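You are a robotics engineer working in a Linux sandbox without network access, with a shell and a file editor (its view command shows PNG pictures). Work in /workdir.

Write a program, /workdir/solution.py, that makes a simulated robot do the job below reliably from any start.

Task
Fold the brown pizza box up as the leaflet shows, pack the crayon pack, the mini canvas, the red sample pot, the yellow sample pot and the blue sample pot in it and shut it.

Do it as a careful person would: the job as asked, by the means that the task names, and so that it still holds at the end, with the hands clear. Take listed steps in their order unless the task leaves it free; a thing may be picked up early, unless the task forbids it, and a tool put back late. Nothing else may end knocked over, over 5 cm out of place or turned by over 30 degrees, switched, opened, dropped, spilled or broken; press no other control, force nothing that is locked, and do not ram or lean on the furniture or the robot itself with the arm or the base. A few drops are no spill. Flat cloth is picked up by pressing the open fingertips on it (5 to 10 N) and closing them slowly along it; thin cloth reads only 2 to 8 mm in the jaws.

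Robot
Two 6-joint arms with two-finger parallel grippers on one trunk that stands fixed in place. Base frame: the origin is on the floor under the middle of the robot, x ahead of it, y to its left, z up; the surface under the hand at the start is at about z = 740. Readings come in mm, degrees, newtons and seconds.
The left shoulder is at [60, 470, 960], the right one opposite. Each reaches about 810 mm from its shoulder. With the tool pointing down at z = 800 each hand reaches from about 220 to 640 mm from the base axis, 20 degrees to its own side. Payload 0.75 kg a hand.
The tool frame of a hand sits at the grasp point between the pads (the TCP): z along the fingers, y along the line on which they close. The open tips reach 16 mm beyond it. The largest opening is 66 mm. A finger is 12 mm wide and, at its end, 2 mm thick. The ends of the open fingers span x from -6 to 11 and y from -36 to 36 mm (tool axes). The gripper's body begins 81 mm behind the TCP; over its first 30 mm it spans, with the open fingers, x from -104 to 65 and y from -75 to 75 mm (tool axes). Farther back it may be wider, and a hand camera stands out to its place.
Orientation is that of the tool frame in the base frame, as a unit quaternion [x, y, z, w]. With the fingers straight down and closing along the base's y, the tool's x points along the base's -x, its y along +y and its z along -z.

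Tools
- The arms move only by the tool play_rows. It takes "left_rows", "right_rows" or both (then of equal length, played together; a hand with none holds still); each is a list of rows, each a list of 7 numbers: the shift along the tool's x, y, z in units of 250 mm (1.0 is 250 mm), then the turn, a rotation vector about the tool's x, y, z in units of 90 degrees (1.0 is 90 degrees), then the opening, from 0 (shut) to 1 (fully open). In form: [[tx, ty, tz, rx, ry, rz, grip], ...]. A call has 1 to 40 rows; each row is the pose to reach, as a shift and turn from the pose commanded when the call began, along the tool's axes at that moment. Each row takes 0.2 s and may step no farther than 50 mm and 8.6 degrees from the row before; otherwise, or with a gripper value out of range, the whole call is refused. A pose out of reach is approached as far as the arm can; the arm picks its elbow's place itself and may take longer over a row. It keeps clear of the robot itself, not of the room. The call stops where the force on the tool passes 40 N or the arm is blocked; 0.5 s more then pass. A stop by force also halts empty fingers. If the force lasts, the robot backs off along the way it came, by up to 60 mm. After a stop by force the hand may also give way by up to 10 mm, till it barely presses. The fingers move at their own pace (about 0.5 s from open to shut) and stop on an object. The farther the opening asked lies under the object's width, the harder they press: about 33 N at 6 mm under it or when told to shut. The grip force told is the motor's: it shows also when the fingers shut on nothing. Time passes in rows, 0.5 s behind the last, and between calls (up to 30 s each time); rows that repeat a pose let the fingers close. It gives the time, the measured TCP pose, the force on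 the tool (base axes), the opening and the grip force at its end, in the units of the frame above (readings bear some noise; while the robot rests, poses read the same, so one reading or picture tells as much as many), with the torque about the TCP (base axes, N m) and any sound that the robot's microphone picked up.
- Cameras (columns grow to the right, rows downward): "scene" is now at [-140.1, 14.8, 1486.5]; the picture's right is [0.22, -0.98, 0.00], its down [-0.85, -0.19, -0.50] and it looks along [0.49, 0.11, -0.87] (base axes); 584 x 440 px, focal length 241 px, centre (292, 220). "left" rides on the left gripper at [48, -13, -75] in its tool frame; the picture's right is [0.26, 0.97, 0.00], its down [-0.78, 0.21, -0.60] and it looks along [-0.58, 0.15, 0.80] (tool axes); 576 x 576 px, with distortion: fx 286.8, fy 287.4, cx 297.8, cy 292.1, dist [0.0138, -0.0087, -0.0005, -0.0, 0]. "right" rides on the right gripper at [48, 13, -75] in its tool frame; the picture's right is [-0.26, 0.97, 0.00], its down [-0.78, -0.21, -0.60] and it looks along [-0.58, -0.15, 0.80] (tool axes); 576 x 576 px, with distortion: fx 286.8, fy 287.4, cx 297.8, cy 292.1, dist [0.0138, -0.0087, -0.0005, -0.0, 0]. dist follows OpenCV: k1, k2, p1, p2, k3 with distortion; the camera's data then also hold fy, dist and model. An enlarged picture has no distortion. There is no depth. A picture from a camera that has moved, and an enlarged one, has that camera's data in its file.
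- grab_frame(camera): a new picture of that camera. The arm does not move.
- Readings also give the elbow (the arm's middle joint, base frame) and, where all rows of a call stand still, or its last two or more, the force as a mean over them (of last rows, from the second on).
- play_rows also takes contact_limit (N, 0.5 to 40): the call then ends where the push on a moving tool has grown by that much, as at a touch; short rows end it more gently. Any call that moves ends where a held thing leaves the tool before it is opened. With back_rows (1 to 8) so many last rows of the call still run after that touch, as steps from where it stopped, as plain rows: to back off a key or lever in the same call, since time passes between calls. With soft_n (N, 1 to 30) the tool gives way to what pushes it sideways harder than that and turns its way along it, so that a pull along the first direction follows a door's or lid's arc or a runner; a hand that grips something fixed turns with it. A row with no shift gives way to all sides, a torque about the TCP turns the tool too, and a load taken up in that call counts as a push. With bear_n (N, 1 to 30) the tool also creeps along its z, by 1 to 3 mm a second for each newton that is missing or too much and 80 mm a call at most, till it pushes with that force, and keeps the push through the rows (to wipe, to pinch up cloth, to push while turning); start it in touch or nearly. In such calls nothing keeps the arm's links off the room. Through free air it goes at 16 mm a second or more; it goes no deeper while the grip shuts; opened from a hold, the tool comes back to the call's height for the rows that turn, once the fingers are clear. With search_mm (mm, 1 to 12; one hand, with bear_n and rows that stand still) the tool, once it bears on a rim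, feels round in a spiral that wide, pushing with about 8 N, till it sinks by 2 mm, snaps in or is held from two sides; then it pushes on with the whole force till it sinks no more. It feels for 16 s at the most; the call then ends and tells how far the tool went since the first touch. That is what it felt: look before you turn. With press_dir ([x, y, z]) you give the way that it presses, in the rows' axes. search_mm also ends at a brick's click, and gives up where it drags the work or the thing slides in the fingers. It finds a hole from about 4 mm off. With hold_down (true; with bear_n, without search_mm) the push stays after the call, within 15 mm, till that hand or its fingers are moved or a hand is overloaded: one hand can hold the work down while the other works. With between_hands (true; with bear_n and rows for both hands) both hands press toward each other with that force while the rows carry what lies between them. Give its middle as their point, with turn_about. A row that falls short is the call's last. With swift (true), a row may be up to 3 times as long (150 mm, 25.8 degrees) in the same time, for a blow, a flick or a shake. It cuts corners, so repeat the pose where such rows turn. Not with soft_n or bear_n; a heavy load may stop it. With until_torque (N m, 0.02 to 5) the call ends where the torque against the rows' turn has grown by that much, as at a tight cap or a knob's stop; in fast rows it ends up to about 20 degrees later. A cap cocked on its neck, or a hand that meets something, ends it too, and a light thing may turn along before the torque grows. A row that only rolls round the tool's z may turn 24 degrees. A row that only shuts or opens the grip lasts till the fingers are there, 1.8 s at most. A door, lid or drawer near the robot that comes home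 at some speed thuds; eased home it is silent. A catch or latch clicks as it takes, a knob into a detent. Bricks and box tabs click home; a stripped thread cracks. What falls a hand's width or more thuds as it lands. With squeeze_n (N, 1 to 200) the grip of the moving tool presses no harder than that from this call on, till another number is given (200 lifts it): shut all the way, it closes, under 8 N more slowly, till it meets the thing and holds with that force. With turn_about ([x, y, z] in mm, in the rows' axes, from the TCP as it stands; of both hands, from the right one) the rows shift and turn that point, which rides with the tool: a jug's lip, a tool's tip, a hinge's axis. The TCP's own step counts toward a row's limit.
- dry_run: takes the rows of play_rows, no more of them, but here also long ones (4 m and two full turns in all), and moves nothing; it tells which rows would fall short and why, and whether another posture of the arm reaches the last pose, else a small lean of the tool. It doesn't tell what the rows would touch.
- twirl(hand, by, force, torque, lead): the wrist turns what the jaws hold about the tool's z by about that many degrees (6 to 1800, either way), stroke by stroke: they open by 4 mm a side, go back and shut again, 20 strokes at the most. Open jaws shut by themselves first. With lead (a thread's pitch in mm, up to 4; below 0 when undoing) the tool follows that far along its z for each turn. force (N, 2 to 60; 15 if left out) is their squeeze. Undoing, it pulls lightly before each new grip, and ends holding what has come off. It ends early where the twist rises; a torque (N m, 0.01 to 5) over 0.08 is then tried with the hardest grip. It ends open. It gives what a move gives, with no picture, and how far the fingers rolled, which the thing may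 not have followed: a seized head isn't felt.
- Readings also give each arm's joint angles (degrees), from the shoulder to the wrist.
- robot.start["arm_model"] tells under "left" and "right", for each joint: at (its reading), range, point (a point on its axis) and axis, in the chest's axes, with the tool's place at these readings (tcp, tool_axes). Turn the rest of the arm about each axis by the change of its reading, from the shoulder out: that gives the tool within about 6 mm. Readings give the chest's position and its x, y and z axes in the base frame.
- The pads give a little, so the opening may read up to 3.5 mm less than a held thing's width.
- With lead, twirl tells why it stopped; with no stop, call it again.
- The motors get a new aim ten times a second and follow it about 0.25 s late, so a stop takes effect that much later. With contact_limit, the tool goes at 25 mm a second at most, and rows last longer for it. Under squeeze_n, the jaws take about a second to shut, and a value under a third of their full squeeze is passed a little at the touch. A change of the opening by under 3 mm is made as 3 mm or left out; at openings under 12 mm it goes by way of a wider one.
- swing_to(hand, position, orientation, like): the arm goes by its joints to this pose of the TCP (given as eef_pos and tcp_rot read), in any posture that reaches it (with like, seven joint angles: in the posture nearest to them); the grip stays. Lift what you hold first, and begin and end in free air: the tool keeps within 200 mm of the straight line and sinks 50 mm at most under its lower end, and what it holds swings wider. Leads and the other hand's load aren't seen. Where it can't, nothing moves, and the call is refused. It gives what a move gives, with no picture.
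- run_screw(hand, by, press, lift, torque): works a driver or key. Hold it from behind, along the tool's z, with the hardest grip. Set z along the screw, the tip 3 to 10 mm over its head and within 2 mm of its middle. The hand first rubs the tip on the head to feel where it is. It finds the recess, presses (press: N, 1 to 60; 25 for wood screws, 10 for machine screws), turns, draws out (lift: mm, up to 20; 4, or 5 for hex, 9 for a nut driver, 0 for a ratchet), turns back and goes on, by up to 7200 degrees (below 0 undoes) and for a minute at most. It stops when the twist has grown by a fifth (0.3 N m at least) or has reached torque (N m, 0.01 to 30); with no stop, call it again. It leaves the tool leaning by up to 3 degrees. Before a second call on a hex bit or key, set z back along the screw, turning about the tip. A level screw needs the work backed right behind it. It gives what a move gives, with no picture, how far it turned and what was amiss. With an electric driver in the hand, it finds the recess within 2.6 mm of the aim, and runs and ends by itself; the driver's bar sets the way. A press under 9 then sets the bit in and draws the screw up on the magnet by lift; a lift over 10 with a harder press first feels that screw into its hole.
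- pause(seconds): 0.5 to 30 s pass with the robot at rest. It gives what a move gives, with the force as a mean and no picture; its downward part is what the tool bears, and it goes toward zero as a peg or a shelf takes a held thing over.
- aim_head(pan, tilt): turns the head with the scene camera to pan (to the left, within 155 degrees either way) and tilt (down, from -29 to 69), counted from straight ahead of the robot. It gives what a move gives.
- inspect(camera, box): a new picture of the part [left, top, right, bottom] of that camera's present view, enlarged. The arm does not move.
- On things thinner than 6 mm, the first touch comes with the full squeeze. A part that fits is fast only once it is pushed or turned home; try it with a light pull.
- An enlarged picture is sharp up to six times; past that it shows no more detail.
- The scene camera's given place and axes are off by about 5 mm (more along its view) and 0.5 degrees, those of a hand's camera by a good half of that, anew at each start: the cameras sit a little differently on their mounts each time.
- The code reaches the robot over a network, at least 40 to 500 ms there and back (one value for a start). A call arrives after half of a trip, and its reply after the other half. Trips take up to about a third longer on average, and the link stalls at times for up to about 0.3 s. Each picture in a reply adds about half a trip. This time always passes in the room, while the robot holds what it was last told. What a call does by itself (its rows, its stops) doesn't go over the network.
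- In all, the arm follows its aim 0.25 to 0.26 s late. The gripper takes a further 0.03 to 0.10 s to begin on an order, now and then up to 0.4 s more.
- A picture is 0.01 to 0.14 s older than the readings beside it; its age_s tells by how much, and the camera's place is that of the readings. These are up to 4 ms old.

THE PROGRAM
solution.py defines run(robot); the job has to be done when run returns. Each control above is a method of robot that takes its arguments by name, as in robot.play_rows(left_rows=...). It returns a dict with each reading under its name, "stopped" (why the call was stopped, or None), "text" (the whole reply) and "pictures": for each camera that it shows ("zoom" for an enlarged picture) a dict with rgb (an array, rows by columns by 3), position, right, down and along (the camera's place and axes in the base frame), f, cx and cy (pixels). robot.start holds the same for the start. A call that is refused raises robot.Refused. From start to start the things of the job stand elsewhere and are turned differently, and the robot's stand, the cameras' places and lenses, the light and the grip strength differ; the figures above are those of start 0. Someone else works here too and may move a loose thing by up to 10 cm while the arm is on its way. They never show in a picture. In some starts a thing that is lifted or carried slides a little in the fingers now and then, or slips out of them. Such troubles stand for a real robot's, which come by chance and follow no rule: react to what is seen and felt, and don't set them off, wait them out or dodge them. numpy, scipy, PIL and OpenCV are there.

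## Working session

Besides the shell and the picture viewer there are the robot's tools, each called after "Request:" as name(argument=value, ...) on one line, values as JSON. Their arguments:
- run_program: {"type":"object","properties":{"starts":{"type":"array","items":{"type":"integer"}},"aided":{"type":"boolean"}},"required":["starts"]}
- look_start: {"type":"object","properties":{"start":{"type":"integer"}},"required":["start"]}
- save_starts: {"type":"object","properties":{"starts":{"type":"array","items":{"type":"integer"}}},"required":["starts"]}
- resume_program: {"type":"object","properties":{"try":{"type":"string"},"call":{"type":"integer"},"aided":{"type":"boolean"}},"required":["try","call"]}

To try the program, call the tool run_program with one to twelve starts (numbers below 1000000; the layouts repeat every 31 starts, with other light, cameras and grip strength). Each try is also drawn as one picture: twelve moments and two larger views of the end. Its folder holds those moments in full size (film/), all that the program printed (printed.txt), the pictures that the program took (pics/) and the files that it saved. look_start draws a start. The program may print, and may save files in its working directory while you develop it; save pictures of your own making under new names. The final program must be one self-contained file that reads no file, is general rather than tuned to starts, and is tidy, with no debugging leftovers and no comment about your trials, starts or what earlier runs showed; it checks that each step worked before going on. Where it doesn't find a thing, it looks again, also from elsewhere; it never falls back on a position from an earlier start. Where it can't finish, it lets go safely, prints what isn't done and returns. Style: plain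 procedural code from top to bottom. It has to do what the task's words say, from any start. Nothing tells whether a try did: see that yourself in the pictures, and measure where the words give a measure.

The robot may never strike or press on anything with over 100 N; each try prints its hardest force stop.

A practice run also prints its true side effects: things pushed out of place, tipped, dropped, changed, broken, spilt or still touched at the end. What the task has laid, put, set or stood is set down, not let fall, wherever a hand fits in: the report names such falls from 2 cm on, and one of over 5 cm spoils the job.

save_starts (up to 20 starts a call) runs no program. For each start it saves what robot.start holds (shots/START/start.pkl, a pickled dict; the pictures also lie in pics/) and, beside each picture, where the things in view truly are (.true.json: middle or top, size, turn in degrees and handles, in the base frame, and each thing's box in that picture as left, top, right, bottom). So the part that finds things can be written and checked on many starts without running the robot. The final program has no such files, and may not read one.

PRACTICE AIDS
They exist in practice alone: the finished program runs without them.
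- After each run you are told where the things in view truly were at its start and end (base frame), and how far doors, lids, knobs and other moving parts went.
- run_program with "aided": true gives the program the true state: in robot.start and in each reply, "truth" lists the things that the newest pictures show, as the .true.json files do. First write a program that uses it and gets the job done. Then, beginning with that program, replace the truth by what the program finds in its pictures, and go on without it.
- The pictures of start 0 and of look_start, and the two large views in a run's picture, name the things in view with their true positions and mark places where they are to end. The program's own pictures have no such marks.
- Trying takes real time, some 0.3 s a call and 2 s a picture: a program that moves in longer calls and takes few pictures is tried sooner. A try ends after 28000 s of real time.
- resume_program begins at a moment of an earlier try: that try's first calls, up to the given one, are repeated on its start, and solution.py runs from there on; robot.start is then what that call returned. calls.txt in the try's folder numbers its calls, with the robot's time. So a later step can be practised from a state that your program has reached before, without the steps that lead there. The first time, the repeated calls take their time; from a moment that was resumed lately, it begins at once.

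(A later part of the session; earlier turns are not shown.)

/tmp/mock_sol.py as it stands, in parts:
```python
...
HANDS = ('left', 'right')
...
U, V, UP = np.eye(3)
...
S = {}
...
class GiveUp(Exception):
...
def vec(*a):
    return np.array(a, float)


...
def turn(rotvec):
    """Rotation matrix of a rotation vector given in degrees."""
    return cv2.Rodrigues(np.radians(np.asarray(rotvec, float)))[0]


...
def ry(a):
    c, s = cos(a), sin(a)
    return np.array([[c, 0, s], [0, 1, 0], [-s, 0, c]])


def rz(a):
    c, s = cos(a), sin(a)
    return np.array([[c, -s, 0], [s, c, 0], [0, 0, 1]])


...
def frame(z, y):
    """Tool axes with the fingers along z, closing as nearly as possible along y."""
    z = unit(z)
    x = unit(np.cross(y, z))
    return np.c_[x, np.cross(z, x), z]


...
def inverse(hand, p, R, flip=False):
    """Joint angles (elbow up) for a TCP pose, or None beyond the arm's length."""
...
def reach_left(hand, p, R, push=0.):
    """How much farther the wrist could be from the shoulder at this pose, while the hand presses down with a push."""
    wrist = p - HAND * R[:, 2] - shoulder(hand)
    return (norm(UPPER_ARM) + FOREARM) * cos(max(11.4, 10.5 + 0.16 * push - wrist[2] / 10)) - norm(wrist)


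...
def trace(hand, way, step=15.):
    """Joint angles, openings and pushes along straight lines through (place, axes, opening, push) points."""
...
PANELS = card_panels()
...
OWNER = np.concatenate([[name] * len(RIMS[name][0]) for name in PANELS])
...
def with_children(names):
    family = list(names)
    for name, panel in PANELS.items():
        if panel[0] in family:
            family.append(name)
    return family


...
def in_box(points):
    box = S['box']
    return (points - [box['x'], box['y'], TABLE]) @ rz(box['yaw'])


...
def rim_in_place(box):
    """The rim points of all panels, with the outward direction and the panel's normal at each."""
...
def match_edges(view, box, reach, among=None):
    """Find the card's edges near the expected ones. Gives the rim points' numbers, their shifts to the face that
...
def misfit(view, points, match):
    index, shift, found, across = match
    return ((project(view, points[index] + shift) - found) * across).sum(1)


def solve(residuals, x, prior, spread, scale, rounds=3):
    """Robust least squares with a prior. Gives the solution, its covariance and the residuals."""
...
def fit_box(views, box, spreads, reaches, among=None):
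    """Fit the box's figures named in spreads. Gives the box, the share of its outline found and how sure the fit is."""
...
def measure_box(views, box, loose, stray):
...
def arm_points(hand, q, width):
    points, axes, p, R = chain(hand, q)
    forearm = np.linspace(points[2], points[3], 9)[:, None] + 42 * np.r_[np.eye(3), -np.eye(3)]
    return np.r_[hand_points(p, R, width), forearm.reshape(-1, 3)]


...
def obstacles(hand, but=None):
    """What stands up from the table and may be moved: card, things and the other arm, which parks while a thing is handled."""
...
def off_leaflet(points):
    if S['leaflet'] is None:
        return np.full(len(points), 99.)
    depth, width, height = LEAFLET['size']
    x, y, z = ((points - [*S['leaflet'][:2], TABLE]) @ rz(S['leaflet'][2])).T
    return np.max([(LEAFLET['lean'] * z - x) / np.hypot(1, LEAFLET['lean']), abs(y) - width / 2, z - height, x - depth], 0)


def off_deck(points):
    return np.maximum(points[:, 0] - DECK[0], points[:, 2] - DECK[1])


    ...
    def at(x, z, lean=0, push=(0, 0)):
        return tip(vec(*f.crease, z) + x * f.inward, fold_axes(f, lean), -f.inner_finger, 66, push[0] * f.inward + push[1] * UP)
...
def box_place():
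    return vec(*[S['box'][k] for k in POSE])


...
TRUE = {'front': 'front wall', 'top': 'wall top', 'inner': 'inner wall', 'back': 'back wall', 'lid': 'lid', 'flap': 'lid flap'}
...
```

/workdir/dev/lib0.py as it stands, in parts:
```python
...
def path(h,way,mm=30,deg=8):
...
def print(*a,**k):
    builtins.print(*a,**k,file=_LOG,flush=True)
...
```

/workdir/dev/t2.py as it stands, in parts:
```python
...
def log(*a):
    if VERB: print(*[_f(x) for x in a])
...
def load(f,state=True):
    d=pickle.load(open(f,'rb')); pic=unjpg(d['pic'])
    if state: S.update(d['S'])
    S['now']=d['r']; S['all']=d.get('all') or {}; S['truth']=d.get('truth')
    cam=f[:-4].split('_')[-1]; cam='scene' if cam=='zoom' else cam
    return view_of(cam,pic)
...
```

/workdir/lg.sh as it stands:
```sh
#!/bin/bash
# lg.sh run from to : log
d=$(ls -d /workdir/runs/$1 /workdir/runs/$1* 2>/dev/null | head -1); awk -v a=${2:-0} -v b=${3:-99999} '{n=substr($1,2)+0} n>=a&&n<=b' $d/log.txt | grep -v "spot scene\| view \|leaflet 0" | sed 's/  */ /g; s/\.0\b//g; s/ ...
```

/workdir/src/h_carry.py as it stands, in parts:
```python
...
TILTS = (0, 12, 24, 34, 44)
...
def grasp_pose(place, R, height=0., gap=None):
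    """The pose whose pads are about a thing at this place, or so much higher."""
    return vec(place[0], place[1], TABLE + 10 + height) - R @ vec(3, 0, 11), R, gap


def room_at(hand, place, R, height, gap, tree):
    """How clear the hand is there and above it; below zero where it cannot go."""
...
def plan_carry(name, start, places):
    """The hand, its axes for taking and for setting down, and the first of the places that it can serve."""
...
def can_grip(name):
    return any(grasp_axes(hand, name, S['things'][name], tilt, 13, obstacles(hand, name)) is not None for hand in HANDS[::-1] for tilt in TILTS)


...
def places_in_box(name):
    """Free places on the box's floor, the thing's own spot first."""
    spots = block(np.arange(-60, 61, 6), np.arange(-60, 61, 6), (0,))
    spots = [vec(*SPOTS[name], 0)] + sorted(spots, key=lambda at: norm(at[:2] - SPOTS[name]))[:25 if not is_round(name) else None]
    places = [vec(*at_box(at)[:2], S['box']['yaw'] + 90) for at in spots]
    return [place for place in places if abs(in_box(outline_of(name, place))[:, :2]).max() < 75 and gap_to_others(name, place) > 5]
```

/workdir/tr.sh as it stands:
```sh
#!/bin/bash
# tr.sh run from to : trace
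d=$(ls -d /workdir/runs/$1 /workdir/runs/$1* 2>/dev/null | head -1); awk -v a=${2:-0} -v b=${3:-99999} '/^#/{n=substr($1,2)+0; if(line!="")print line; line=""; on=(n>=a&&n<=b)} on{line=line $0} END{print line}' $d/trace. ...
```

View /workdir/pics/a.png

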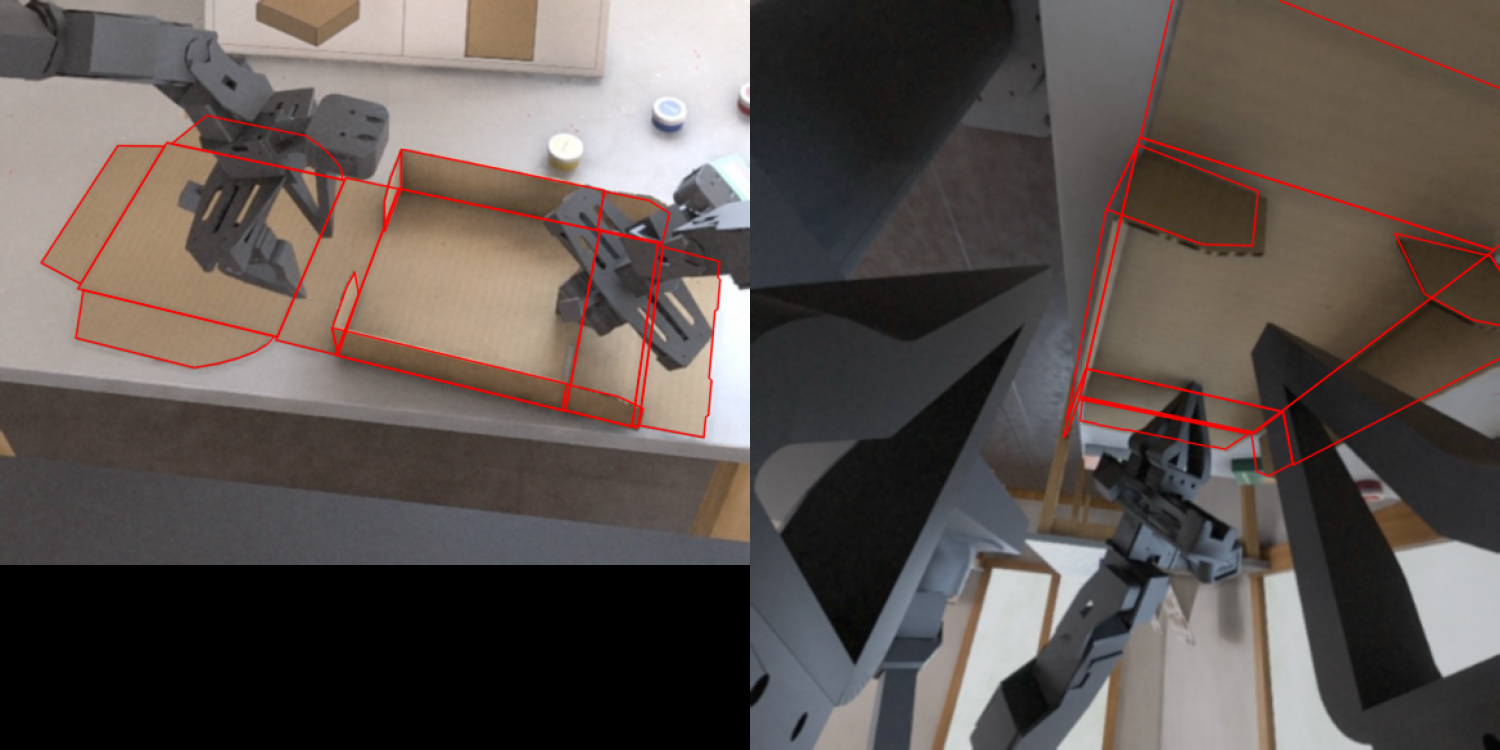

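```bash
cd /workdir; ls runs | tail -32 | tr '\n' ' '; cat > dev/e1.py <<'E'
import sys
ARGS=sys.argv[1:]
exec(open('/workdir/dev/t2.py').read())
VERB=False
import re as _re
def cases(pattern, kinds):
    for d in sorted(glob.glob(f'/workdir/runs/{pattern}')):
        step=None; 
        if not os.path.exists(d+'/log.txt'): continue
        for l in open(d+'/log.txt'):
            m=_re.match(r'#(\d+) \d+s STEP (.*)',l)
            if m: step=m.group(2).strip()
            m=_re.match(r'#(\d+) \d+s +see',l)
            if m and step and any(k in step for k in kinds):
                n=int(m.group(1)); h=glob.glob(f'{d}/v{n:04d}_left.pkl')+glob.glob(f'{d}/v{n:04d}_right.pkl')
                if h and os.path.exists(f'{d}/v{n-1:04d}_zoom.pkl'): yield d,n,step,f'{d}/v{n-1:04d}_zoom.pkl',h[0]
def align(view, box, among):
    R,t=view['R'],view['t']; points=rim_in_place(box)[0]
    def residuals(x):
        view['R'],view['t']=turn(x[:3])@R,t+x[3:]
        return misfit(view,points,match)
    x=np.zeros(6)
    for reach in (10,6,4):
        match=match_edges(view,box,reach,among)
        if len(match[0])<10: break
        x,_,r=solve(residuals,x,0*x,vec(.5,.5,.5,2,2,2),reach/4)
    residuals(x) if len(match[0])>=10 else None
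    return x
if __name__=='__main__':
  for d,n,step,z,h in cases(ARGS[0],ARGS[1].split(',')):
    vs=[load(z),load(h)]; box=S['box']
    loose=(step,PANELS[step][0]) if 'ear' in step else (step,)
    true=S['all']['box '+TRUE[step]]['now']
    a=measure_box(vs,dict(box),loose,0)[0][step]
    b=measure_box(vs[:1],dict(box),loose,0)[0][step]
    b0=fit_box(vs[:1], box, dict(x=10., y=10., yaw=3.), (8, 5, 3), ~np.isin(OWNER, with_children(loose)))[0]
    x=align(vs[1],b0,~np.isin(OWNER, with_children(loose[:1])) )
    c=measure_box(vs,dict(box),loose,0)[0][step]
    e=measure_box(vs[1:],dict(b0),loose,0)[0][step]
    if max(abs(k-true) for k in (a,b,c,e))>6: print(d[-11:],n,step,'true',true,'both %.0f scene %.0f aligned %.0f hand %.0f'%(a,b,c,e),x, flush=True)
    else: print('.',end='',flush=True)
E
(timeout 560 python3 dev/e1.py '085*' ear > /tmp/e85.txt &  timeout 560 python3 dev/e1.py '086*' ear > /tmp/e86.txt; wait); cat /tmp/e85.txt /tmp/e86.txt
```

```text
076_start1 077_start1 078_start1 078_start15 078_start4 079_start4 080_start4 081_start1 084_start0 084_start13 084_start22 084_start4 084_start8 084_start9 085_start31 085_start33 085_start36 085_start39 085_start40 085_start42 085_start53 085_start57 086_start65 086_start68 086_start72 086_start76 086_start77 086_start78 086_start79 086_start87 086_start90 086_start91 .085_start31 138 near side true 88.4 both 87 scene 63 aligned 87 hand 87 [ 0.1  0.   0.5 -1.  -0.4  0.6]
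.........085_start33 131 far back ear true 89.4 both 92 scene 87 aligned 95 hand 97 [-0.2 -0.   0.  -1.  -0.1 -0.6]
085_start33 150 near back ear true 89.2 both 91 scene 90 aligned 89 hand 0 [0.3 0.  0.2 0.4 2.  0.2]
.........085_start36 273 far front ear true 89.0 both 89 scene 85 aligned 86 hand 83 [-0.2  0.2 -0.1 -0.6 -0.9  0.2]
085_start36 292 near front ear true 89.0 both 91 scene 97 aligned 91 hand 87 [ 0.1 -0.1 -0.1 -1.2 -0.3  0.4]
.....................085_start42 224 near back ear true 90.3 both 89 scene 83 aligned 89 hand 88 [-0.1 -0.2 -0.1 -0.2  0.3  0.4]
..............086_start65 165 near side true 86.7 both 85 scene 62 aligned 85 hand 85 [ 0.1 -0.1  0.3 -0.4 -0.2 -0. ]
...086_start65 253 near front ear true 88.2 both 86 scene 97 aligned 87 hand 88 [-0.  -0.2 -0.1 -1.1 -0.1  0.9]
....086_start72 133 near side true 18.7 both 26 scene 15 aligned 17 hand 20 [ 0.1 -0.1  1.  -2.  -0.8 -0.4]
....086_start72 231 near front ear true 89.6 both 88 scene 89 aligned 88 hand 0 [ 0.  -0.1  0.3  0.7 -0.8  0.1]
........................086_start78 201 far back ear true 91.0 both 83 scene 83 aligned 88 hand 90 [0.  0.4 0.1 1.1 0.6 1.5]
086_start78 220 near back ear true 90.9 both 90 scene 92 aligned 86 hand 84 [-0.2 -0.2  0.1 -1.3  0.5  0.3]
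.............086_start87 166 near side true 0.0 both 4 scene 5 aligned 5 hand 38 [ 0.   0.1  0.2 -0.5  0.4  0.2]
086_start87 176 near side true 0.0 both 4 scene 5 aligned 8 hand 38 [-0.   0.1  0.2 -0.5  0.4  0.1]
....
```

```bash
cd /workdir; (timeout 280 python3 dev/e1.py '086_start87' 'k ear' > /tmp/e85.txt &  timeout 280 python3 dev/e1.py '086_start9*' 'k ear,t ear' > /tmp/e86.txt; wait); cat /tmp/e85.txt /tmp/e86.txt; echo;  ./lg.sh 086_start90 385 470 | grep -v "plan" | cut -c1-200; ./tr.sh 086_start90 395 440 | cut -c1-200
```

```text
..086_start87 293 near back ear true 89.9 both 0 scene 89 aligned 0 hand 90 [ 0.2  0.2  0.   0.4 -1.1 -0.6]
086_start87 312 near back ear true 92.9 both 0 scene 95 aligned 95 hand 94 [ 0.1  0.1 -0.3 -1.4  0.9  0.8]
..086_start87 369 near back ear true 93.7 both 0 scene 95 aligned 96 hand 95 [ 0.   0.2 -0.3 -1.3  0.8  0.7]
...........
#394 881s see [397.9 106.1 -9.8] 0.91 [2.9 1.1 0.2] {front=(44 42.6)}
#402 908s see [397.5 105 -9.9] 0.94 [2.5 0 0.1]
#405 914s see [323.7 128.1 -13.4] 0.22 [-15.3 1.1 -3.4]
#405 914s see [341.9 126.6 -10.3] 0.94 stray [2.9 -0.4 -0.3]
#407 918s see [329 130 -10.6] 0.87 [3 -0 0.4]
#409 921s see [328.5 129.8 -10.7] 0.87 [2.5 -0.2 0.3]
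#411 924s see [327.9 129.6 -10.7] 0.87 [2.9 -0.4 0.3]
#411 924s dragged (right left) [397.5 105 -9.9] [325 130 -12] [327.9 129.6 -10.7]
#412 924s STEP roll
#417 940s see [327.8 129.7 -10.8] 0.93 [2.8 -0.3 0.2]
#418 944s pin l err [0.5 -0.3 2] tipz 1.01 F [-3.3 2.9 24.7] g 0
#419 944s see [328.9 128.3 -10.8] 0.93 [2.9 0.3 0.2]
#436 978s STOP stopped in row 2 (left hand): the force on the tool passed its limit at 40 N (the readings are from after the 
#438 980s HITCH roll stopped in row 2 (left hand): the force on the tool passed its limit at 40 N (the readings are from after the stop); the commanded pose is now the measured one
#441 986s see [332.2 127.9 -10.5] 0.12 [8.2 8.9 0.5] {front=(39.6 88.4) top=(0 84.2) inner=(0 67.7) near side=(81.7 89.9)}
#441 986s see [356.3 127.6 -4.7] 0.47 stray [32.3 8.6 6.3] {front=(39.6 88.4) top=(0 84.2) inner=(0 67.7) near side=(82.7 89.9)}
#441 986s see [356.3 127.6 -4.7] 0.47 stray [32.3 8.6 6.3] {front=(39.6 88.4) top=(0 84.2) inner=(0 67.7) near side=(82.7 89.9)}
#442 986s see [336.9 127.9 -9.7] 0.16 [12.9 8.9 1.3] {front=(39.6 88.4) top=(0 84.2) inner=(0 67.7) near side=(82.1 89.9)}
#442 986s see [356.9 128.6 -4.8] 0.55 stray [32.9 9.6 6.2] {front=(39.6 88.4) top=(0 84.2) inner=(0 67.7)}
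#442 986s see [356.9 128.6 -4.8] 0.55 stray [32.9 9.6 6.2] {front=(39.6 88.4) top=(0 84.2) inner=(0 67.7)}
#447 1003s see [329 133.3 -10.6] 0.72 [3 0.3 0.4] {front=(39.6 52.1) top=(0 54.9) inner=(0 43.2)}
#448 1003s STEP roll
#450 1009s see [328.9 132.9 -10.5] 0.67 [2.9 -0.1 0.5] {front=(39.5 52.1) top=(0 54.9) inner=(0 43.2)}
#451 1013s pin l err [0 0.1 1.8] tipz 0.8 F [-2.1 1.1 24.8] g 0
#452 1013s see [330.1 131 -10.5] 0.65 [3.1 -0 0.5] {front=(39.4 51.7) top=(0 54.9) inner=(0 43.2)}
#396 lift_off l tip [2.7 52.6 79.8] err [0.5 0.1 -1.2] F [1.6 -0.8 -0.7] g 0
#397 travel l tip [-185.2 428.4 232.7] err [-1.4 -0.4 -1.3] F [-0.7 0.6 -0.4] g 66
#398 lift_off r tip [4.2 -135.3 137.5] err [0.5 -0.7 3] F [-0.6 -1.8 -1.6] g 65.9
#399 travel r tip [-13.2 -566.3 235.2] err [-1.8 0.1 1.2] F [-0.5 -0.3 -0.6] g 65.9
#400 travel r tip [1.1 -9.3 77.3] err [0.6 0.4 4.8] F [-1.5 -2.5 0.2] g 0
#401 travel l tip [2.2 118.1 71.1] err [-0.7 -0.9 1.1] F [-1.6 0.1 -1] g 0
#403 drag r tip [1.6 -10 6.7] err [1.2 -0.2 3.1] F [-0.6 -0.9 6.3] g 0 l tip [2.4 119 1] err [-0.4 0.1 -0] F [2.1 -1.8 10.4] g 0
#404 drag {front=39 x=340 y=127} r tip [-73.8 0.2 6.3] err [-1.9 -1.5 -1.2] F [2.3 -1.5 5.6] g 0 l tip [-66.7 132.7 1.3] err [-0.2 2 0.3] F [0.1 0.9 4.2] g 0
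#405 insp observe {x=339}
#406 drag {x=326 y=130 yaw=-11} r tip [-34.2 -12.8 6.1] err [-1.2 -2 -1.4] F [3 -1.4 5.8] g 0 l tip [-22.2 122.2 1.3] err [0.5 0.6 0.4] F [2.7 2.4 7.9] g 0
#408 drag r tip [-25.8 -15.7 6.2] err [-0.7 -1.6 -1.3] F [2.9 -0.8 4.9] g 0 l tip [-9.9 120.9 1.3] err [0.5 0.3 0.4] F [2.8 1.2 7.1] g 0
#410 drag {x=325} r tip [-26.1 -14.3 76.9] err [-0.8 1.2 0.7] F [0.5 3.3 -0.4] g 0 l tip [-8.6 121.4 71] err [1.1 0.2 -0.3] F [-1.8 -0.1 -0.5] g 0
#413 lift_off r tip [-25.8 -14.6 137.6] err [-0.2 -0.6 0.8] F [-1.1 -3.2 -1.4] g 0
#414 travel r tip [68.7 -577.1 235.7] err [-1.9 -0.6 1.7] F [-1.4 1.3 0.3] g 66
#415 lift_off l tip [-6.8 123.9 133.3] err [0.6 2.1 -0.7] F [0.3 0.9 -0.9] g 0
#416 travel l tip [3.3 52.4 70.3] err [0.3 0.4 0.3] F [-2 0.3 -0.5] g 0
#418 pin {x=326 y=128} l tip [3.6 51.8 1] err [0.6 -0.2 2] F [-3.8 2.2 24.7] g 0
#420 travel r tip [3.1 -206.3 112.2] err [0.1 -1.4 0] F [-1.2 -1.8 -0.5] g 40
#421 roll_front r tip [2.3 -200.3 47.5] err [-0.7 -0.4 0.3] F [-0.8 0.3 -0.9] g 40
#422 roll_front {front=52.6} r tip [3.1 -170.7 64.8] err [0.1 -0.8 -0.4] F [0.1 -1.2 0.2] g 40
#423 roll_front {front=69.9} r tip [2.7 -141.6 80.2] err [-0.3 -1.7 -0.9] F [-0.3 0.1 -0.5] g 39.9
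#424 roll_front {front=83.8 top=3.9} r tip [2.6 -116 86.7] err [-0.4 -1.1 0.6] F [0.4 -0.6 -0.5] g 39.9
#425 roll_front {front=90.5 top=6.7 inner=5.9 far fe=90.6} r tip [1.6 -100.6 82.5] err [-1.4 -0.7 -0.7] F [-0.1 -0.8 0.5] g 39.9
#426 roll_front {top=13.5 inner=11.9 near fe=101 far fe=98.1} r tip [2.1 -92.9 73.2] err [-0.9 -1 -1.9] F [-0.5 -2.2 0] g 39.9
#427 roll_front {top=22.9 near fe=114.6 far fe=109} r tip [2.9 -90.1 63.5] err [-0.1 -1.1 -0.7] F [-0.4 -1.1 0.8] g 39.8
#428 roll_front {top=44.6 near fe=105.3 far fe=102.3} r tip [3.4 -88.6 52.8] err [0.4 -0.4 -0.9] F [1.9 1 2.3] g 37.7
#429 roll_front {top=65.9 near fe=101.4} r tip [3.1 -87.1 46.4] err [0.1 -0.1 -0.4] F [1.4 0.4 4.5] g 35.5
#430 roll_front {near fe=104.1} r tip [3.2 -85.1 46.6] err [0.2 1.1 4.2] F [-0.9 -1.2 3] g 32.9
#431 roll_front {inner=17.9 far side=85.7 far fe=105.7} r tip [3.9 -79.9 41.9] err [0.9 -0.8 2.3] F [0.5 -0.9 4.7] g 50.9
#432 roll_front {top=47.2 inner=50.9 far fe=103.2} r tip [5.2 -72.5 37.6] err [2.2 2.6 9] F [2.4 -1.9 5.3] g 54
#433 roll_front {front=88.2 top=87.4 inner=47.5 near fe=89.5 far side=88.9 far fe=89.5} r tip [2.5 -78 15.8] err [-0.5 -0.7 -3.1] F [1.6 5 1] g 46.9
#434 roll_front {top=97.9 inner=53.1} r tip [2 -82.1 9] err [-1 -1.1 -3.1] F [0.8 4.1 0.3] g 36.5
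#435 roll_front {inner=62.1} r tip [1.4 -84.9 2.9] err [-1.6 -0.8 -4.1] F [2 7.2 -0.6] g 28.9
#436 roll_front {top=90.7 inner=76 y=127} r tip [0.9 -85.3 4.3] err [0 0 -0.3] F [2 4.7 -0.5] g 18.3
#439 lift_off {near side=89.9} l tip [1 52.2 79.6] err [-1.6 0.2 -1.5] F [-0.7 -0.1 -0.1] g 0
#440 lift_off {top=84.2 inner=67.7 back=2.4 x=324 y=119 tilt=12 z=798} r tip [-0.2 -85.2 84.2] err [-0.9 0.2 -0.2] F [0.2 0.7 -0.8] g 28.9
```

```bash
cd /workdir; python3 - <<'E'
import glob,re,collections,numpy as np
D=collections.defaultdict(list)
for d in sorted(glob.glob('runs/08[56]*')):
    step=None
    for l in open(d+'/log.txt'):
        m=re.match(r'#(\d+) \d+s STEP (.*)',l)
        if m: step=m.group(2)
        m=re.search(r'pin (.) err \[(.*?)\] tipz (\S+) F \[(.*?)\]',l)
        if m:
            F=np.array(m.group(4).split(),float); D[step,m.group(1)].append((round(np.linalg.norm(F)),float(m.group(3))))
for k,v in D.items(): print(k,' '.join(f'{a}({b:.1f})' for a,b in v))
E
./tr.sh 086_start65 44 60 | cut -c1-200;  ./lg.sh 086_start65 44 60 | cut -c1-200; grep -n "^4[5-9]\b" runs/086_start65/calls.txt | cut -c1-300
```

```text
('far side', 'r') 28(2.1) 28(2.4) 29(0.9) 30(2.3) 31(0.3) 25(1.4) 29(1.8) 28(1.0) 26(3.2) 27(0.7) 30(2.1) 30(2.5) 32(1.0) 30(1.6) 30(0.7) 28(1.9) 32(1.4) 32(2.1)
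('near side', 'r') 30(1.3) 33(2.1) 30(0.9) 30(2.5) 28(0.3) 29(1.1) 30(2.1) 29(1.1) 25(2.6) 25(0.8) 30(2.0) 31(2.5) 28(1.4) 33(3.6) 27(0.3) 30(2.3) 29(2.0) 29(2.0)
('far back ear', 'r') 27(1.7) 28(2.2) 33(1.0) 29(2.4) 27(0.6) 27(1.4) 31(2.1) 29(1.4) 32(2.3) 30(0.8) 28(1.9) 31(2.5) 31(1.6) 29(2.4) 29(0.5) 27(2.4) 29(2.3) 31(2.0) 33(2.0)
('far front ear', 'l') 32(3.8) 24(2.7) 24(1.2) 26(1.8) 26(1.6) 24(1.2) 28(1.4) 26(2.1) 21(1.4) 25(2.5) 22(1.4) 22(1.6) 20(0.8) 22(1.6) 25(0.7) 18(2.2)
('front', 'l') 28(4.5) 29(3.8) 26(2.7) 24(2.4) 24(1.2) 25(1.3) 26(1.8) 23(1.9) 25(2.0) 26(2.0) 25(1.7) 23(1.2) 25(1.2) 25(1.2) 27(1.4) 24(2.2) 26(2.1) 25(1.6) 20(1.4) 25(2.7) 19(2.8) 26(1.8) 22(1.4) 25(1.7) 23(1.6) 23(0.6) 22(0.8) 23(1.5) 21(1.6) 22(0.5) 23(0.9) 22(2.4) 26(2.1)
('far wing', 'r') 26(1.9) 26(2.3) 29(0.9) 30(2.4) 24(0.5) 27(0.7) 27(1.3) 28(1.1) 22(2.4) 29(2.6) 23(0.9) 29(2.1) 27(0.4) 27(2.3)
('near wing', 'r') 24(1.6) 26(2.1) 28(0.8) 28(2.3) 28(0.2) 26(0.7) 27(2.1) 26(1.2) 25(2.4) 27(2.3) 27(1.1) 26(2.8) 27(0.4) 26(2.1)
('near front ear', 'l') 27(2.5) 21(1.6)
('roll', 'l') 25(2.2) 24(1.8) 25(1.0) 25(0.8) 26(0.9) 23(0.9) 22(1.2) 24(1.0)
#45 travel r tip [-42.6 -24.8 72.8] err [-0.4 1.2 2.8] F [2.6 4.1 -0.1] g 0
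#47 pin r tip [-41.4 -23.1 5.8] err [0.3 -0.1 0] F [-0.4 0.5 -1.1] g 0
#50 lift_off r tip [-41.4 -23.1 88.3] err [-0.1 0.1 2.5] F [-0.4 -0.6 -0.9] g 0
#53 lift_off r tip [-40 -23.7 139.1] err [1.7 -1.1 2.8] F [-0.1 0.3 -0.5] g 0
#54 travel r tip [-42.6 -27.8 70.1] err [-0.4 -1.8 0.1] F [0.3 1.6 -0.6] g 0
#56 pin {x=382} r tip [-40.9 -25.6 3.2] err [1.3 0.4 4.2] F [3.9 8.4 24.5] g 0
#58 travel {x=381} l tip [113.2 8.4 74.9] err [-0.8 1.5 1.5] F [-2.7 1.9 0.1] g 66
#59 lift_by_edge {y=170} l tip [113.9 6.9 5.3] err [-0.1 -0.1 2.9] F [-2.1 0.9 6.8] g 65.8
#60 lift_by_edge l tip [110.4 6.9 5.2] err [-3.5 0.1 -0.1] F [6.4 2.1 7.5] g 66

#44 98s plan far side [377.8 175.4 9.7] (near side [385 90 -4] 9) (far wing [385 -45 0] 14) least 5
#44 98s STEP far side
#46 112s see [377.9 175.5 9.7] 0.99 [-3.1 4.5 0.7]
#47 116s STOP stopped in row 17 (right hand): the force on the tool passed its limit at 43 N (the readings are from after th
#49 118s HITCH far side stopped in row 17 (right hand): the force on the tool passed its limit at 43 N (the readings are from after the stop); the commanded pose is now the measured one
#51 121s see [378.2 175 9.6] 0.99 [-2.8 4 0.6]
#52 121s plan far side [378.2 175 9.6] (near side [385 90 -4] 9) (far wing [385 -45 0] 14) least 5
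#52 121s STEP far side
#55 128s see [378.2 175 9.6] 0.99 [-2.8 4 0.6]
#56 132s pin r err [1.1 0.4 4.1] tipz 3.2 F [2.4 8.9 24.5] g 0
#57 132s see [378.3 175.3 9.6] 0.99 [-3.7 4.3 0.6]
45:45 112.0 s inspect
46:46 116.3 s play_rows
47:47 117.2 s swing_to
48:48 118.0 s swing_to
49:49 120.7 s play_rows
```

```bash
cd /workdir; ./lg.sh 086_start91 395 406 | cut -c1-200; ./lg.sh 086_start91 595 700 | grep -v "plan\|STEP\|see " | cut -c1-200 | head -30; ./tr.sh 086_start91 600 632 | cut -c1-150; grep "spot.*canvas" runs/086_start91/log.txt | awk 'NR%6==1' | cut -c1-100
```

```text
#397 1046s see [344.5 -14.1 2.6] 0.98 [1.5 2.9 0.6]
#400 1053s see [342 -27.7 -6.6] 0.21 [-1 -0.7 -5.6]
#400 1053s see [344.7 -24.3 -0.3] 0.98 stray [1.7 2.7 0.7]
#402 1058s see [342.2 -31.7 -8] 0.19 [-0.8 -1.7 -6]
#402 1058s see [344.8 -27.8 -1.7] 0.98 stray [1.8 2.2 0.3]
#404 1062s see [340.9 -34 -9] 0.18 [-0.1 0 -6]
#404 1062s see [343 -30.9 -2.7] 0.99 stray [2 3.1 0.3]
#406 1067s see [342.8 -30.6 -2.7] 0.98 [1.8 2.4 0.3]
#406 1067s dragged (right left) [344.5 -14.1 2.6] [340 -30 -12] [342.8 -30.6 -2.7]
#596 1527s spot right blue sample pot 0.42 [239.5 -132] 0
#598 1530s spot right blue sample pot 0.9 [394.6 8.9] 0
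#602 1543s slide mini canvas right [223.6 -216.5 13.2] [45 0 0]
#603 1543s spot right mini canvas 0.85 [224.4 -215.7] 13.2
#607 1553s spot right mini canvas 0.53 [255.2 -210.6] 12.5
#607 1553s spot right mini canvas 0.86 [234.7 -215.4] 12.5
#613 1569s slide mini canvas right [234.7 -215.4 12.5] [30 0 0]
#614 1569s spot right mini canvas 0.85 [233.8 -215.6] 12.5
#618 1578s spot right mini canvas 0.65 [252.8 -213.1] 11.8
#618 1578s spot right mini canvas 0.86 [240.7 -215.5] 12.5
#624 1592s slide mini canvas right [239.6 -214.8 13.2] [15 0 0]
#625 1592s spot right mini canvas 0.85 [239.8 -215.7] 12.5
#629 1601s spot right mini canvas 0.85 [244.4 -215.2] 12.5
#635 1615s slide mini canvas right [244.4 -215.2 12.5] [15 0 0]
#636 1615s spot right mini canvas 0.85 [244.4 -215.2] 12.5
#640 1624s spot right mini canvas 0.83 [250.2 -214.8] 12.5
#646 1639s slide mini canvas right [250.2 -214.8 12.5] [15 0 0]
#647 1639s spot right mini canvas 0.85 [249.6 -214.9] 12.5
#651 1648s spot right mini canvas 0.82 [255.3 -213.6] 12.9
#656 1660s HITCH pack the mini canvas cannot be packed
#661 1666s slide mini canvas right [251.6 -213.3 12.5] [15 0 0]
#662 1666s spot right mini canvas 0.85 [253.9 -213.9] 12.5
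#666 1675s spot right mini canvas 0.82 [255.8 -213.9] 12.5
#671 1687s HITCH pack the mini canvas cannot be packed
#675 1687s HITCH pack the mini canvas cannot be packed
#679 1687s HITCH pack the mini canvas cannot be packed
#683 1687s HITCH pack the mini canvas cannot be packed
#687 1687s HITCH pack the mini canvas cannot be packed
#691 1687s HITCH pack the mini canvas cannot be packed
#695 1687s HITCH pack the mini canvas cannot be packed
#602 travel r tip [-108.1 -195.1 51.2] err [1.3 -0.4 0.2] F [0.7 0.4 0] g 66.1
#604 slide r tip [-108.6 -195.2 15.5] err [0.2 -1.4 0.5] F [-1 -3.2 13.3] g 0
#605 slide r tip [-50.6 -189.9 10.9] err [-0.6 -3.7 -4.1] F [-0.4 -0.7 0.1] g 0
#606 slide r tip [-50.2 -187 52.3] err [-0.2 -0.7 1.3] F [0.2 0.1 -0.9] g 65.7
#611 lift_off r tip [-50.4 -187.5 131.9] err [-0.1 -0.6 -0.4] F [0.6 1.1 0.1] g 65.7
#612 lift_off r tip [-49.5 -187.7 135.1] err [0.8 -0.2 1.1] F [0.3 -0.3 -1.2] g 65.7
#613 travel r tip [-97.2 -192.9 51.8] err [1.6 -1 0.8] F [0 -2.9 -0.8] g 65.7
#615 slide r tip [-100.6 -194.4 15.3] err [-1.1 -2.2 0.3] F [-1 -1.3 12.5] g 0
#616 slide r tip [-53.8 -189.5 11.7] err [0.4 -3.9 -3.3] F [-1.2 -1.2 -0.5] g 0
#617 slide r tip [-53.2 -186 53.4] err [1 -0.4 2.4] F [-0.1 -2.2 -0.2] g 65.5
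#622 lift_off r tip [-52.4 -186.7 133.8] err [0.8 -0.8 0.4] F [0.2 1 1] g 65.5
#623 lift_off r tip [-51.9 -188.2 134.8] err [0.5 -1.5 0.8] F [-1.2 -2 -1.4] g 65.5
#624 travel r tip [-93.2 -191.9 53] err [0.7 -1.3 2] F [0.7 0.1 -0.5] g 65.5
#626 slide r tip [-93.8 -195.2 15.4] err [-0.2 -3.8 0.4] F [-2.5 -5.1 12.9] g 0
#627 slide r tip [-65.6 -186.9 15.6] err [-1.4 -0.5 0.6] F [-2.4 -0.6 5.9] g 0
#628 slide r tip [-64.6 -186.7 51.3] err [-0.4 -0.3 0.3] F [1.3 2.5 -0.1] g 66.1

#46 141s spot scene mini canvas 0.64 [224.3 -214.8] 12.9
#58 175s spot scene mini canvas 0.64 [224.3 -214.4] 12.9
#121 333s spot scene mini canvas 0.63 [224.3 -214.4] 12.9
#185 496s spot scene mini canvas 0.64 [224.9 -214.3] 12.9
#248 669s spot scene mini canvas 0.64 [224.9 -214.3] 12.9
#347 912s spot scene mini canvas 0.64 [224.3 -214.4] 12.9
#422 1110s spot scene mini canvas 0.64 [224.8 -214.2] 12.5
#472 1222s spot scene mini canvas 0.64 [224.9 -214.3] 12.9
#521 1348s spot scene mini canvas 0.64 [224.8 -214.2] 12.5
#554 1433s spot scene mini canvas 0.63 [224.3 -214.4] 12.9
#575 1473s spot scene mini canvas 0.65 [224.8 -214.2] 12.5
#607 1553s spot right mini canvas 0.53 [255.2 -210.6] 12.5
#614 1569s spot right mini canvas 0.85 [233.8 -215.6] 12.5
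#629 1601s spot right mini canvas 0.85 [244.4 -215.2] 12.5
#640 1624s spot right mini canvas 0.83 [250.2 -214.8] 12.5
#651 1648s spot right mini canvas 0.82 [255.3 -213.6] 12.9
#660 1660s spot scene mini canvas 0.89 [251.6 -213.3] 12.5
#669 1675s spot scene mini canvas 0.5 [360.9 -139.8] -3.6
#683 1687s spot scene mini canvas 0.89 [253.5 -213.3] 12.5
#695 1687s spot scene mini canvas 0.89 [253.5 -213.3] 12.5
#707 1687s spot scene mini canvas 0.89 [253.5 -213.3] 12.5
#719 1687s spot scene mini canvas 0.89 [253.5 -213.3] 12.5
```

```bash
cd /workdir; cat > /tmp/a.py <<'E'
exec(open('/workdir/dev/t2.py').read())
for f,name in ((sorted(glob.glob('/workdir/runs/086_start77/v056*'))[0],'crayon pack'),(sorted(glob.glob('/workdir/runs/086_start91/v068*'))[0],'mini canvas')):
    v=load(f); at=S['things'][name]; print(name,at,S['leaflet'],S['table'],box_place())
    for hand in HANDS:
        tree=obstacles(hand,name)
        for tilt in TILTS:
            for yaw in (at[2],at[2]+180):
                R=rz(yaw) @ frame(-UP, U) @ ry(-tilt); p=grasp_pose(at,R)[0]; q=inverse(hand,p,R)
                if q is not None:
                    pts=arm_points(hand,q,64)
                    print(hand,tilt,round(yaw),'room %.0f'%room_at(hand,at,R,0,64,tree),'reach %.0f'%reach_left(hand,p,R),q,'leaf %.0f deck %.0f tree %.0f'%(off_leaflet(pts).min(),off_deck(pts).min(),tree.query(pts)[0].min()))
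    print(can_grip(name), plan_carry(name,at,lambda h:places_in_box(name)), len(places_in_box(name)), {k:in_box(vec(*p[:2],740)).round() for k,p in S['things'].items()})
E
python3 /tmp/a.py; grep -h -A3 "slide" runs/086_start65/log.txt runs/086_start90/log.txt runs/085*/log.txt | grep "slide\|spot right" | cut -c1-120
```

```text
crayon pack [ 670.1 -109.2  123.2] [543.6 181.    7. ] (np.float64(131.7102042373161), np.float64(-328.98500860125165), np.float64(543.0149913987484)) [387.9 -47.8  -0.3]
right 34 123 room -1 reach -6 [30.1 70.8 33.7  2.6 41.5 -4.5] leaf 35 deck 147 tree 83
right 44 123 room -1 reach 15 [29.9 64.  52.4  6.7 19.7 -8.7] leaf 41 deck 159 tree 73
False None 11 {'crayon pack': array([282., -60.,   0.]), 'mini canvas': array([-36.,  39.,   0.]), 'red sample pot': array([ 52., -41.,   0.]), 'yellow sample pot': array([54., 10.,  0.]), 'blue sample pot': array([28., 50.,  0.])}
mini canvas [ 253.5 -213.3   12.5] [532.4 190.1   3. ] (np.float64(175.77603426665453), np.float64(-276.515113839754), np.float64(591.484886160246)) [356.3 -39.2  -8. ]
left 34 12 room -1 reach -7 [73.5 71.5 32.3  3.3 42.3 -5.7] leaf 236 deck -11 tree 4
left 44 12 room -1 reach 13 [ 73.3  64.4  51.6   8.4  20.2 -10.8] leaf 234 deck -17 tree 2
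right 0 12 room -7 reach 274 [ 52.6  21.2 127.7   0.   31.1 130.1] leaf 236 deck -2 tree 43
right 0 192 room -8 reach 271 [ 53.4  21.7 126.8   0.   31.5 -49.1] leaf 236 deck -3 tree 46
right 12 12 room -10 reach 245 [ 58.1  25.2 120.9 -12.3  43.2 145.2] leaf 236 deck -5 tree 23
right 12 192 room -4 reach 297 [ 47.   19.6 132.7  26.   23.  -79.2] leaf 232 deck 1 tree 59
right 24 12 room -14 reach 211 [ 62.5  30.8 113.4 -18.3  56.1 153.1] leaf 236 deck -9 tree 4
right 24 192 room 0 reach 317 [  39.7   20.1  137.3   63.7   23.8 -122.2] leaf 225 deck 5 tree 69
right 34 12 room -16 reach 181 [ 65.5  36.3 106.8 -21.5  66.8 156.8] leaf 236 deck -11 tree 4
right 34 192 room 4 reach 325 [  33.4   22.9  139.7   83.7   31.7 -148. ] leaf 225 deck 9 tree 72
right 44 12 room -22 reach 149 [ 67.8  42.3 100.1 -23.9  77.2 159.1] leaf 234 deck -17 tree 2
right 44 192 room 7 reach 323 [  27.2   27.7  140.7   92.4   42.3 -163.2] leaf 223 deck 12 tree 72
True None 11 {'mini canvas': array([ -77., -187.,    0.]), 'crayon pack': array([-26., -36.,   0.]), 'red sample pot': array([ 53., -42.,   0.]), 'yellow sample pot': array([53.,  8.,  0.]), 'blue sample pot': array([31., 53.,  0.])}
#80 188s slide crayon pack right [401.0 -128.0 267.5] [-15.0 0.0 0.0]
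#81 188s spot right crayon pack 0.82 [403.1 -129.5] 268.6
#85 196s spot right crayon pack 0.82 [371.0 -126.5] 269.3
#88 202s spot right crayon pack 0.81 [371.6 -125.9] 268.9
#134 302s slide mini canvas right [260.5 -18.6 0.0] [15.0 0.0 0.0]
#135 302s spot right mini canvas 0.86 [261.1 -16.5] -0.7
#139 310s spot right mini canvas 0.85 [266.2 -16.4] 0.4
```

```bash
cd /workdir; ./tr.sh 086_start90 440 540 | cut -c1-150 | sed 's/ err.*//' | head -64; ./lg.sh 086_start90 470 560 | grep see | cut -c1-180 | head -8
```

```text
#440 lift_off {top=84.2 inner=67.7 back=2.4 x=324 y=119 tilt=12 z=798} r tip [-0.2 -85.2 84.2]
#443 lift_off {z=799} l tip [0.4 51.7 136.2]
#444 travel l tip [-119.7 416.1 232.5]
#445 lift_off {front=52.1 top=54.9 inner=43.2 far side=86.2 x=326 y=133 tilt=0 z=741} r tip [-0.3 -84.5 133.8]
#446 travel {back=0.1} r tip [68.7 -576.9 235.7]
#449 travel l tip [0.5 55 71.3]
#451 pin {x=327 y=131} l tip [3 52.1 0.8]
#453 travel r tip [2.8 -203.4 114.7]
#454 roll_front r tip [2.9 -199.1 48.6]
#455 roll_front r tip [2.5 -169.8 65.4]
#456 roll_front r tip [2 -140.8 81]
#457 roll_front r tip [2 -115.8 87.1]
#458 roll_front r tip [2 -100.7 83.7]
#459 roll_front r tip [1.6 -94 71.8]
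#460 roll_front {top=65.5 inner=48} r tip [1.7 -90.6 64.7]
#461 roll_front {front=54.6 top=79.1 inner=36 near fe=123.2 far side=89.6 far fe=122.8} r tip [2.1 -86.4 63.9]
#462 roll_front {front=61.4 inner=33.6 near fe=156.5 far fe=155.7} r tip [2.4 -82.1 63.7]
#463 roll_front {front=64.1 near fe=159.7 far fe=159.1 x=328} r tip [2.7 -79.8 64.2]
#464 roll_front {front=67.9 top=76.8 near fe=161.8 far fe=161.4} r tip [2.7 -69.2 68.5]
#465 roll_front {front=70.8 top=78.9 inner=30.7 far fe=164.2} r tip [3.1 -61.8 66.3]
#466 roll_front {top=82.5 inner=25.8} r tip [3.2 -61.7 60.7]
#467 roll_front {front=73.2 top=85 inner=22.2 near fe=155.8} r tip [3.1 -64.9 56.4]
#468 roll_front r tip [3.5 -67.4 54.1]
#469 roll_front {front=77.5 top=87.1 inner=16.4 near fe=145} r tip [3.2 -69.6 53.8]
#470 roll_front {front=79.6 near fe=137.2} r tip [3.6 -71.7 53.6]
#471 roll_front {front=83 inner=12.4 near fe=128.5} r tip [3.6 -72.3 53.3]
#472 roll_front {top=98 inner=-0.1} r tip [3.8 -71.9 53.1]
#473 roll_front {front=69.4 top=79.7 inner=29.9 near fe=88.8 far fe=130.8} r tip [3.3 -74.4 54]
#474 roll_front {front=51.9 top=55.7 inner=24.8 far side=86.1 far fe=98.8} r tip [3.2 -91.9 100.1]
#481 travel r tip [3.5 -145.2 112.2]
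#482 roll_front r tip [2.9 -144.9 50.7]
#483 roll_front {front=67.8 top=59.4} r tip [3.1 -106.6 51.3]
#484 roll_front {front=85.3 top=70 inner=32.8 far side=90.1 far fe=110.3} r tip [3.2 -81.7 36.3]
#485 roll_front {top=61.7 inner=45.7} r tip [3.1 -73.2 33.2]
#486 roll_front {front=89.4 top=36 inner=75.5} r tip [3.6 -70.8 33.7]
#487 roll_front {top=20.5 inner=95.7 near fe=99 far fe=106.1} r tip [3.7 -71.8 34.4]
#488 roll_front {top=17.8 inner=107.2 near fe=96.5 far fe=100.7} r tip [3.9 -75.3 34.3]
#489 roll_front {inner=112.3} r tip [4 -77.4 34.2]
#490 roll_front {inner=116.3 near fe=94.1 far fe=97.2} r tip [3.8 -79.4 34.3]
#491 roll_front {top=21.7 inner=119.7 far fe=95} r tip [4 -81.9 34]
#492 roll_front {top=37.7 inner=109.1} r tip [4.3 -83 33.4]
#493 roll_front {top=54.4 inner=98.3 near fe=89.5 far fe=89.6} r tip [3.3 -86.5 27.5]
#494 roll_front {front=52.1 top=43.3 inner=67.6 far side=86.1} r tip [2.2 -91.7 100.7]
#501 travel r tip [3.6 -143.9 111.9]
#502 roll_front r tip [3 -143.5 49.7]
#503 roll_front r tip [1.7 -104.9 52.8]
#504 roll_front {front=71.6 inner=69.9 near fe=99.2 far side=90.9 far fe=106.8} r tip [2.4 -81 36]
#505 roll_front {front=69 top=35.1 inner=67.7 near fe=96.3 far side=86.1 far fe=98.8} r tip [3 -75.4 29.6]
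#506 roll_front {front=62.4} r tip [1.6 -80 13.7]
#507 roll_front {front=69.1 top=8.4 inner=101} r tip [2.5 -83.1 11.9]
#508 roll_front {front=72.5 far side=88.8 far fe=103} r tip [2.6 -83.4 10.1]
#509 roll_front {front=68.5 top=12.4 inner=103.1 near fe=93.7 far fe=99.5} r tip [2.6 -86.9 9]
#510 roll_front {near fe=89.2 far fe=94.6} r tip [2.6 -87.2 9.1]
#511 roll_front r tip [2.6 -87.3 9.1]
#512 roll_front {far fe=89.2} r tip [2.7 -87.9 9.1]
#513 roll_front {x=327 y=129 tilt=1 z=743} r tip [1.3 -89 12.3]
#514 roll_front {front=52.8 top=21.8 inner=94.7 back=7.5 x=326 y=125 tilt=9 z=758}
#515 swin roll_front {z=756}
#516 swin roll_front {z=755} r tip [-1.6 -99.4 41.8]
#517 lift_off {y=126 tilt=8 z=757} l tip [-0.4 47.8 88.6]
#518 lift_off {top=27.4 inner=67.5 back=-0 far side=86.1 tilt=0 z=741} r tip [-2.4 -98.8 122.4]
#521 lift_off r tip [-1.2 -96.2 131]
#522 travel r tip [75.7 -574.1 233.2]
#523 lift_off l tip [1.5 53 136.7]
#476 1054s see [330.4 130.9 -10.5] 0.74 [2.4 -0.1 0.5] {front=(52.1 51.9) top=(89.9 55.7) inner=(94.2 24.8) far fe=(88.8 98.8)}
#478 1054s see [330.5 130.9 -10.5] 0.7 [2.5 -0.1 0.5] {front=(52.3 51.9) top=(56 55.7) inner=(26.1 24.8) far fe=(88.1 98.8)}
#480 1054s see [330.5 131.2 -10.5] 0.87 [2.5 0.2 0.5] {far fe=(88.1 98.7)}
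#496 1103s see [330.7 131.2 -10.4] 0.77 [2.7 0.2 0.6] {front=(51.9 52.1) top=(88 43.3) inner=(92 67.6)}
#498 1103s see [330.7 131.3 -10.4] 0.8 [2.7 0.3 0.6] {front=(52.1 52.1) top=(63.5 43.3) inner=(37.9 67.6)}
#500 1103s see [330.7 131.1 -10.4] 0.85 [2.7 0.1 0.6] {top=(64 43.3) inner=(38.5 67.6)}
#519 1151s see [328.3 126.1 -11.3] 0.86 [2.3 0.1 -0.3] {top=(62.7 27.4) inner=(37.5 67.5)}
#525 1165s see [328.3 126.1 -11.3] 0.86 [2.3 0.1 -0.3] {top=(59.4 27.4) inner=(35.1 67.5)}
```

```bash
cd /workdir; cat > dev/r1.py <<'E'
import glob,re,sys
for d in sorted(glob.glob('runs/'+sys.argv[1])):
    st={}; seq=[]
    lines=open(d+'/trace.txt').read().split('\n')
    for i,l in enumerate(lines):
        m=re.match(r'#(\d+) (\w+) (\w*) \{(.*)\}',l)
        if m:
            for k,v in re.findall(r'([a-z ]+?)=(-?[\d.]+)',m.group(4)): st[k.strip()]=float(v)
            if m.group(3)=='roll_front' and m.group(2)=='play': seq.append((st.get('front',0),st.get('top',0),st.get('inner',0),max(st.get('near front ear',0),st.get('far front ear',0))))
    print(d[-7:],' '.join('%d/%d/%d'%s[1:] for s in seq[int(sys.argv[2]):int(sys.argv[3])]),'| end',seq and '%d/%d/%d'%seq[-1][:3])
E
python3 dev/r1.py '08[56]*' 4 15
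```

```text
start31 9/8/90 16/13/90 30/13/94 52/13/94 80/13/91 90/10/91 85/7/91 98/9/91 102/26/91 102/43/91 102/53/91 | end 90/90/88
start33 7/6/90 14/12/101 25/12/110 52/12/98 72/12/98 93/9/94 89/7/91 101/11/91 101/28/91 101/47/91 101/57/91 | end 90/89/89
start36 7/6/89 14/12/97 26/12/101 47/12/96 74/12/90 91/12/90 86/7/90 99/10/90 102/27/90 102/45/90 102/57/90 | end 90/89/89
start39 8/7/89 17/13/101 28/13/106 53/13/96 73/13/96 92/11/93 89/8/90 100/11/90 100/27/90 100/46/90 100/56/90 | end 90/90/89
start40 8/7/90 16/13/93 28/13/97 51/13/95 77/13/91 90/9/91 87/7/91 100/11/91 100/27/91 100/45/91 100/56/91 | end 90/89/89
start42 8/7/90 16/13/90 30/13/90 57/13/90 76/13/90 89/13/90 85/7/90 99/10/90 102/27/90 102/44/90 102/54/90 | end 90/87/89
start53 9/8/92 17/13/101 30/13/104 57/10/97 82/10/94 94/10/94 88/7/92 100/11/92 102/26/92 102/43/92 102/54/92 | end 90/89/89
start57 8/7/90 16/13/91 28/13/93 52/13/94 79/10/91 91/10/91 86/7/91 99/10/91 102/25/91 102/43/91 102/56/91 | end 90/90/89
start65 9/8/90 16/13/100 29/13/109 64/13/97 83/13/94 88/10/94 88/10/91 100/10/91 100/27/91 100/44/91 100/53/91 | end 88/89/89
start68  | end []
start72 9/8/90 16/13/90 30/13/90 55/11/94 79/11/94 90/11/91 88/7/91 100/11/91 100/27/91 100/43/91 100/55/91 | end 90/90/89
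start76 7/7/92 17/13/93 30/13/97 54/13/95 78/13/93 90/10/93 87/7/93 100/11/93 100/27/90 100/45/90 100/55/90 | end 90/89/89
start77 9/8/89 16/13/103 27/13/105 52/13/97 65/13/97 81/13/97 81/8/94 94/13/94 102/25/91 102/41/91 102/52/91 | end 90/90/89
start78 8/7/90 16/13/95 30/13/98 55/13/94 78/13/94 90/11/94 86/6/92 101/11/92 101/27/91 101/45/91 101/56/91 | end 90/90/90
start79 8/7/91 14/12/97 26/12/104 46/12/97 72/12/95 87/12/95 87/7/91 99/10/91 102/25/91 102/44/91 102/56/91 | end 90/89/89
start87  | end []
start90 6/5/90 13/11/101 22/11/114 44/11/105 65/11/102 65/11/104 65/17/105 47/50/104 87/47/89 97/53/89 97/62/89 | end 50/19/99
start91 8/7/90 17/13/96 29/13/99 52/13/95 75/13/95 91/10/95 88/7/91 101/12/91 101/26/91 101/44/91 101/57/91 | end 90/89/89
```

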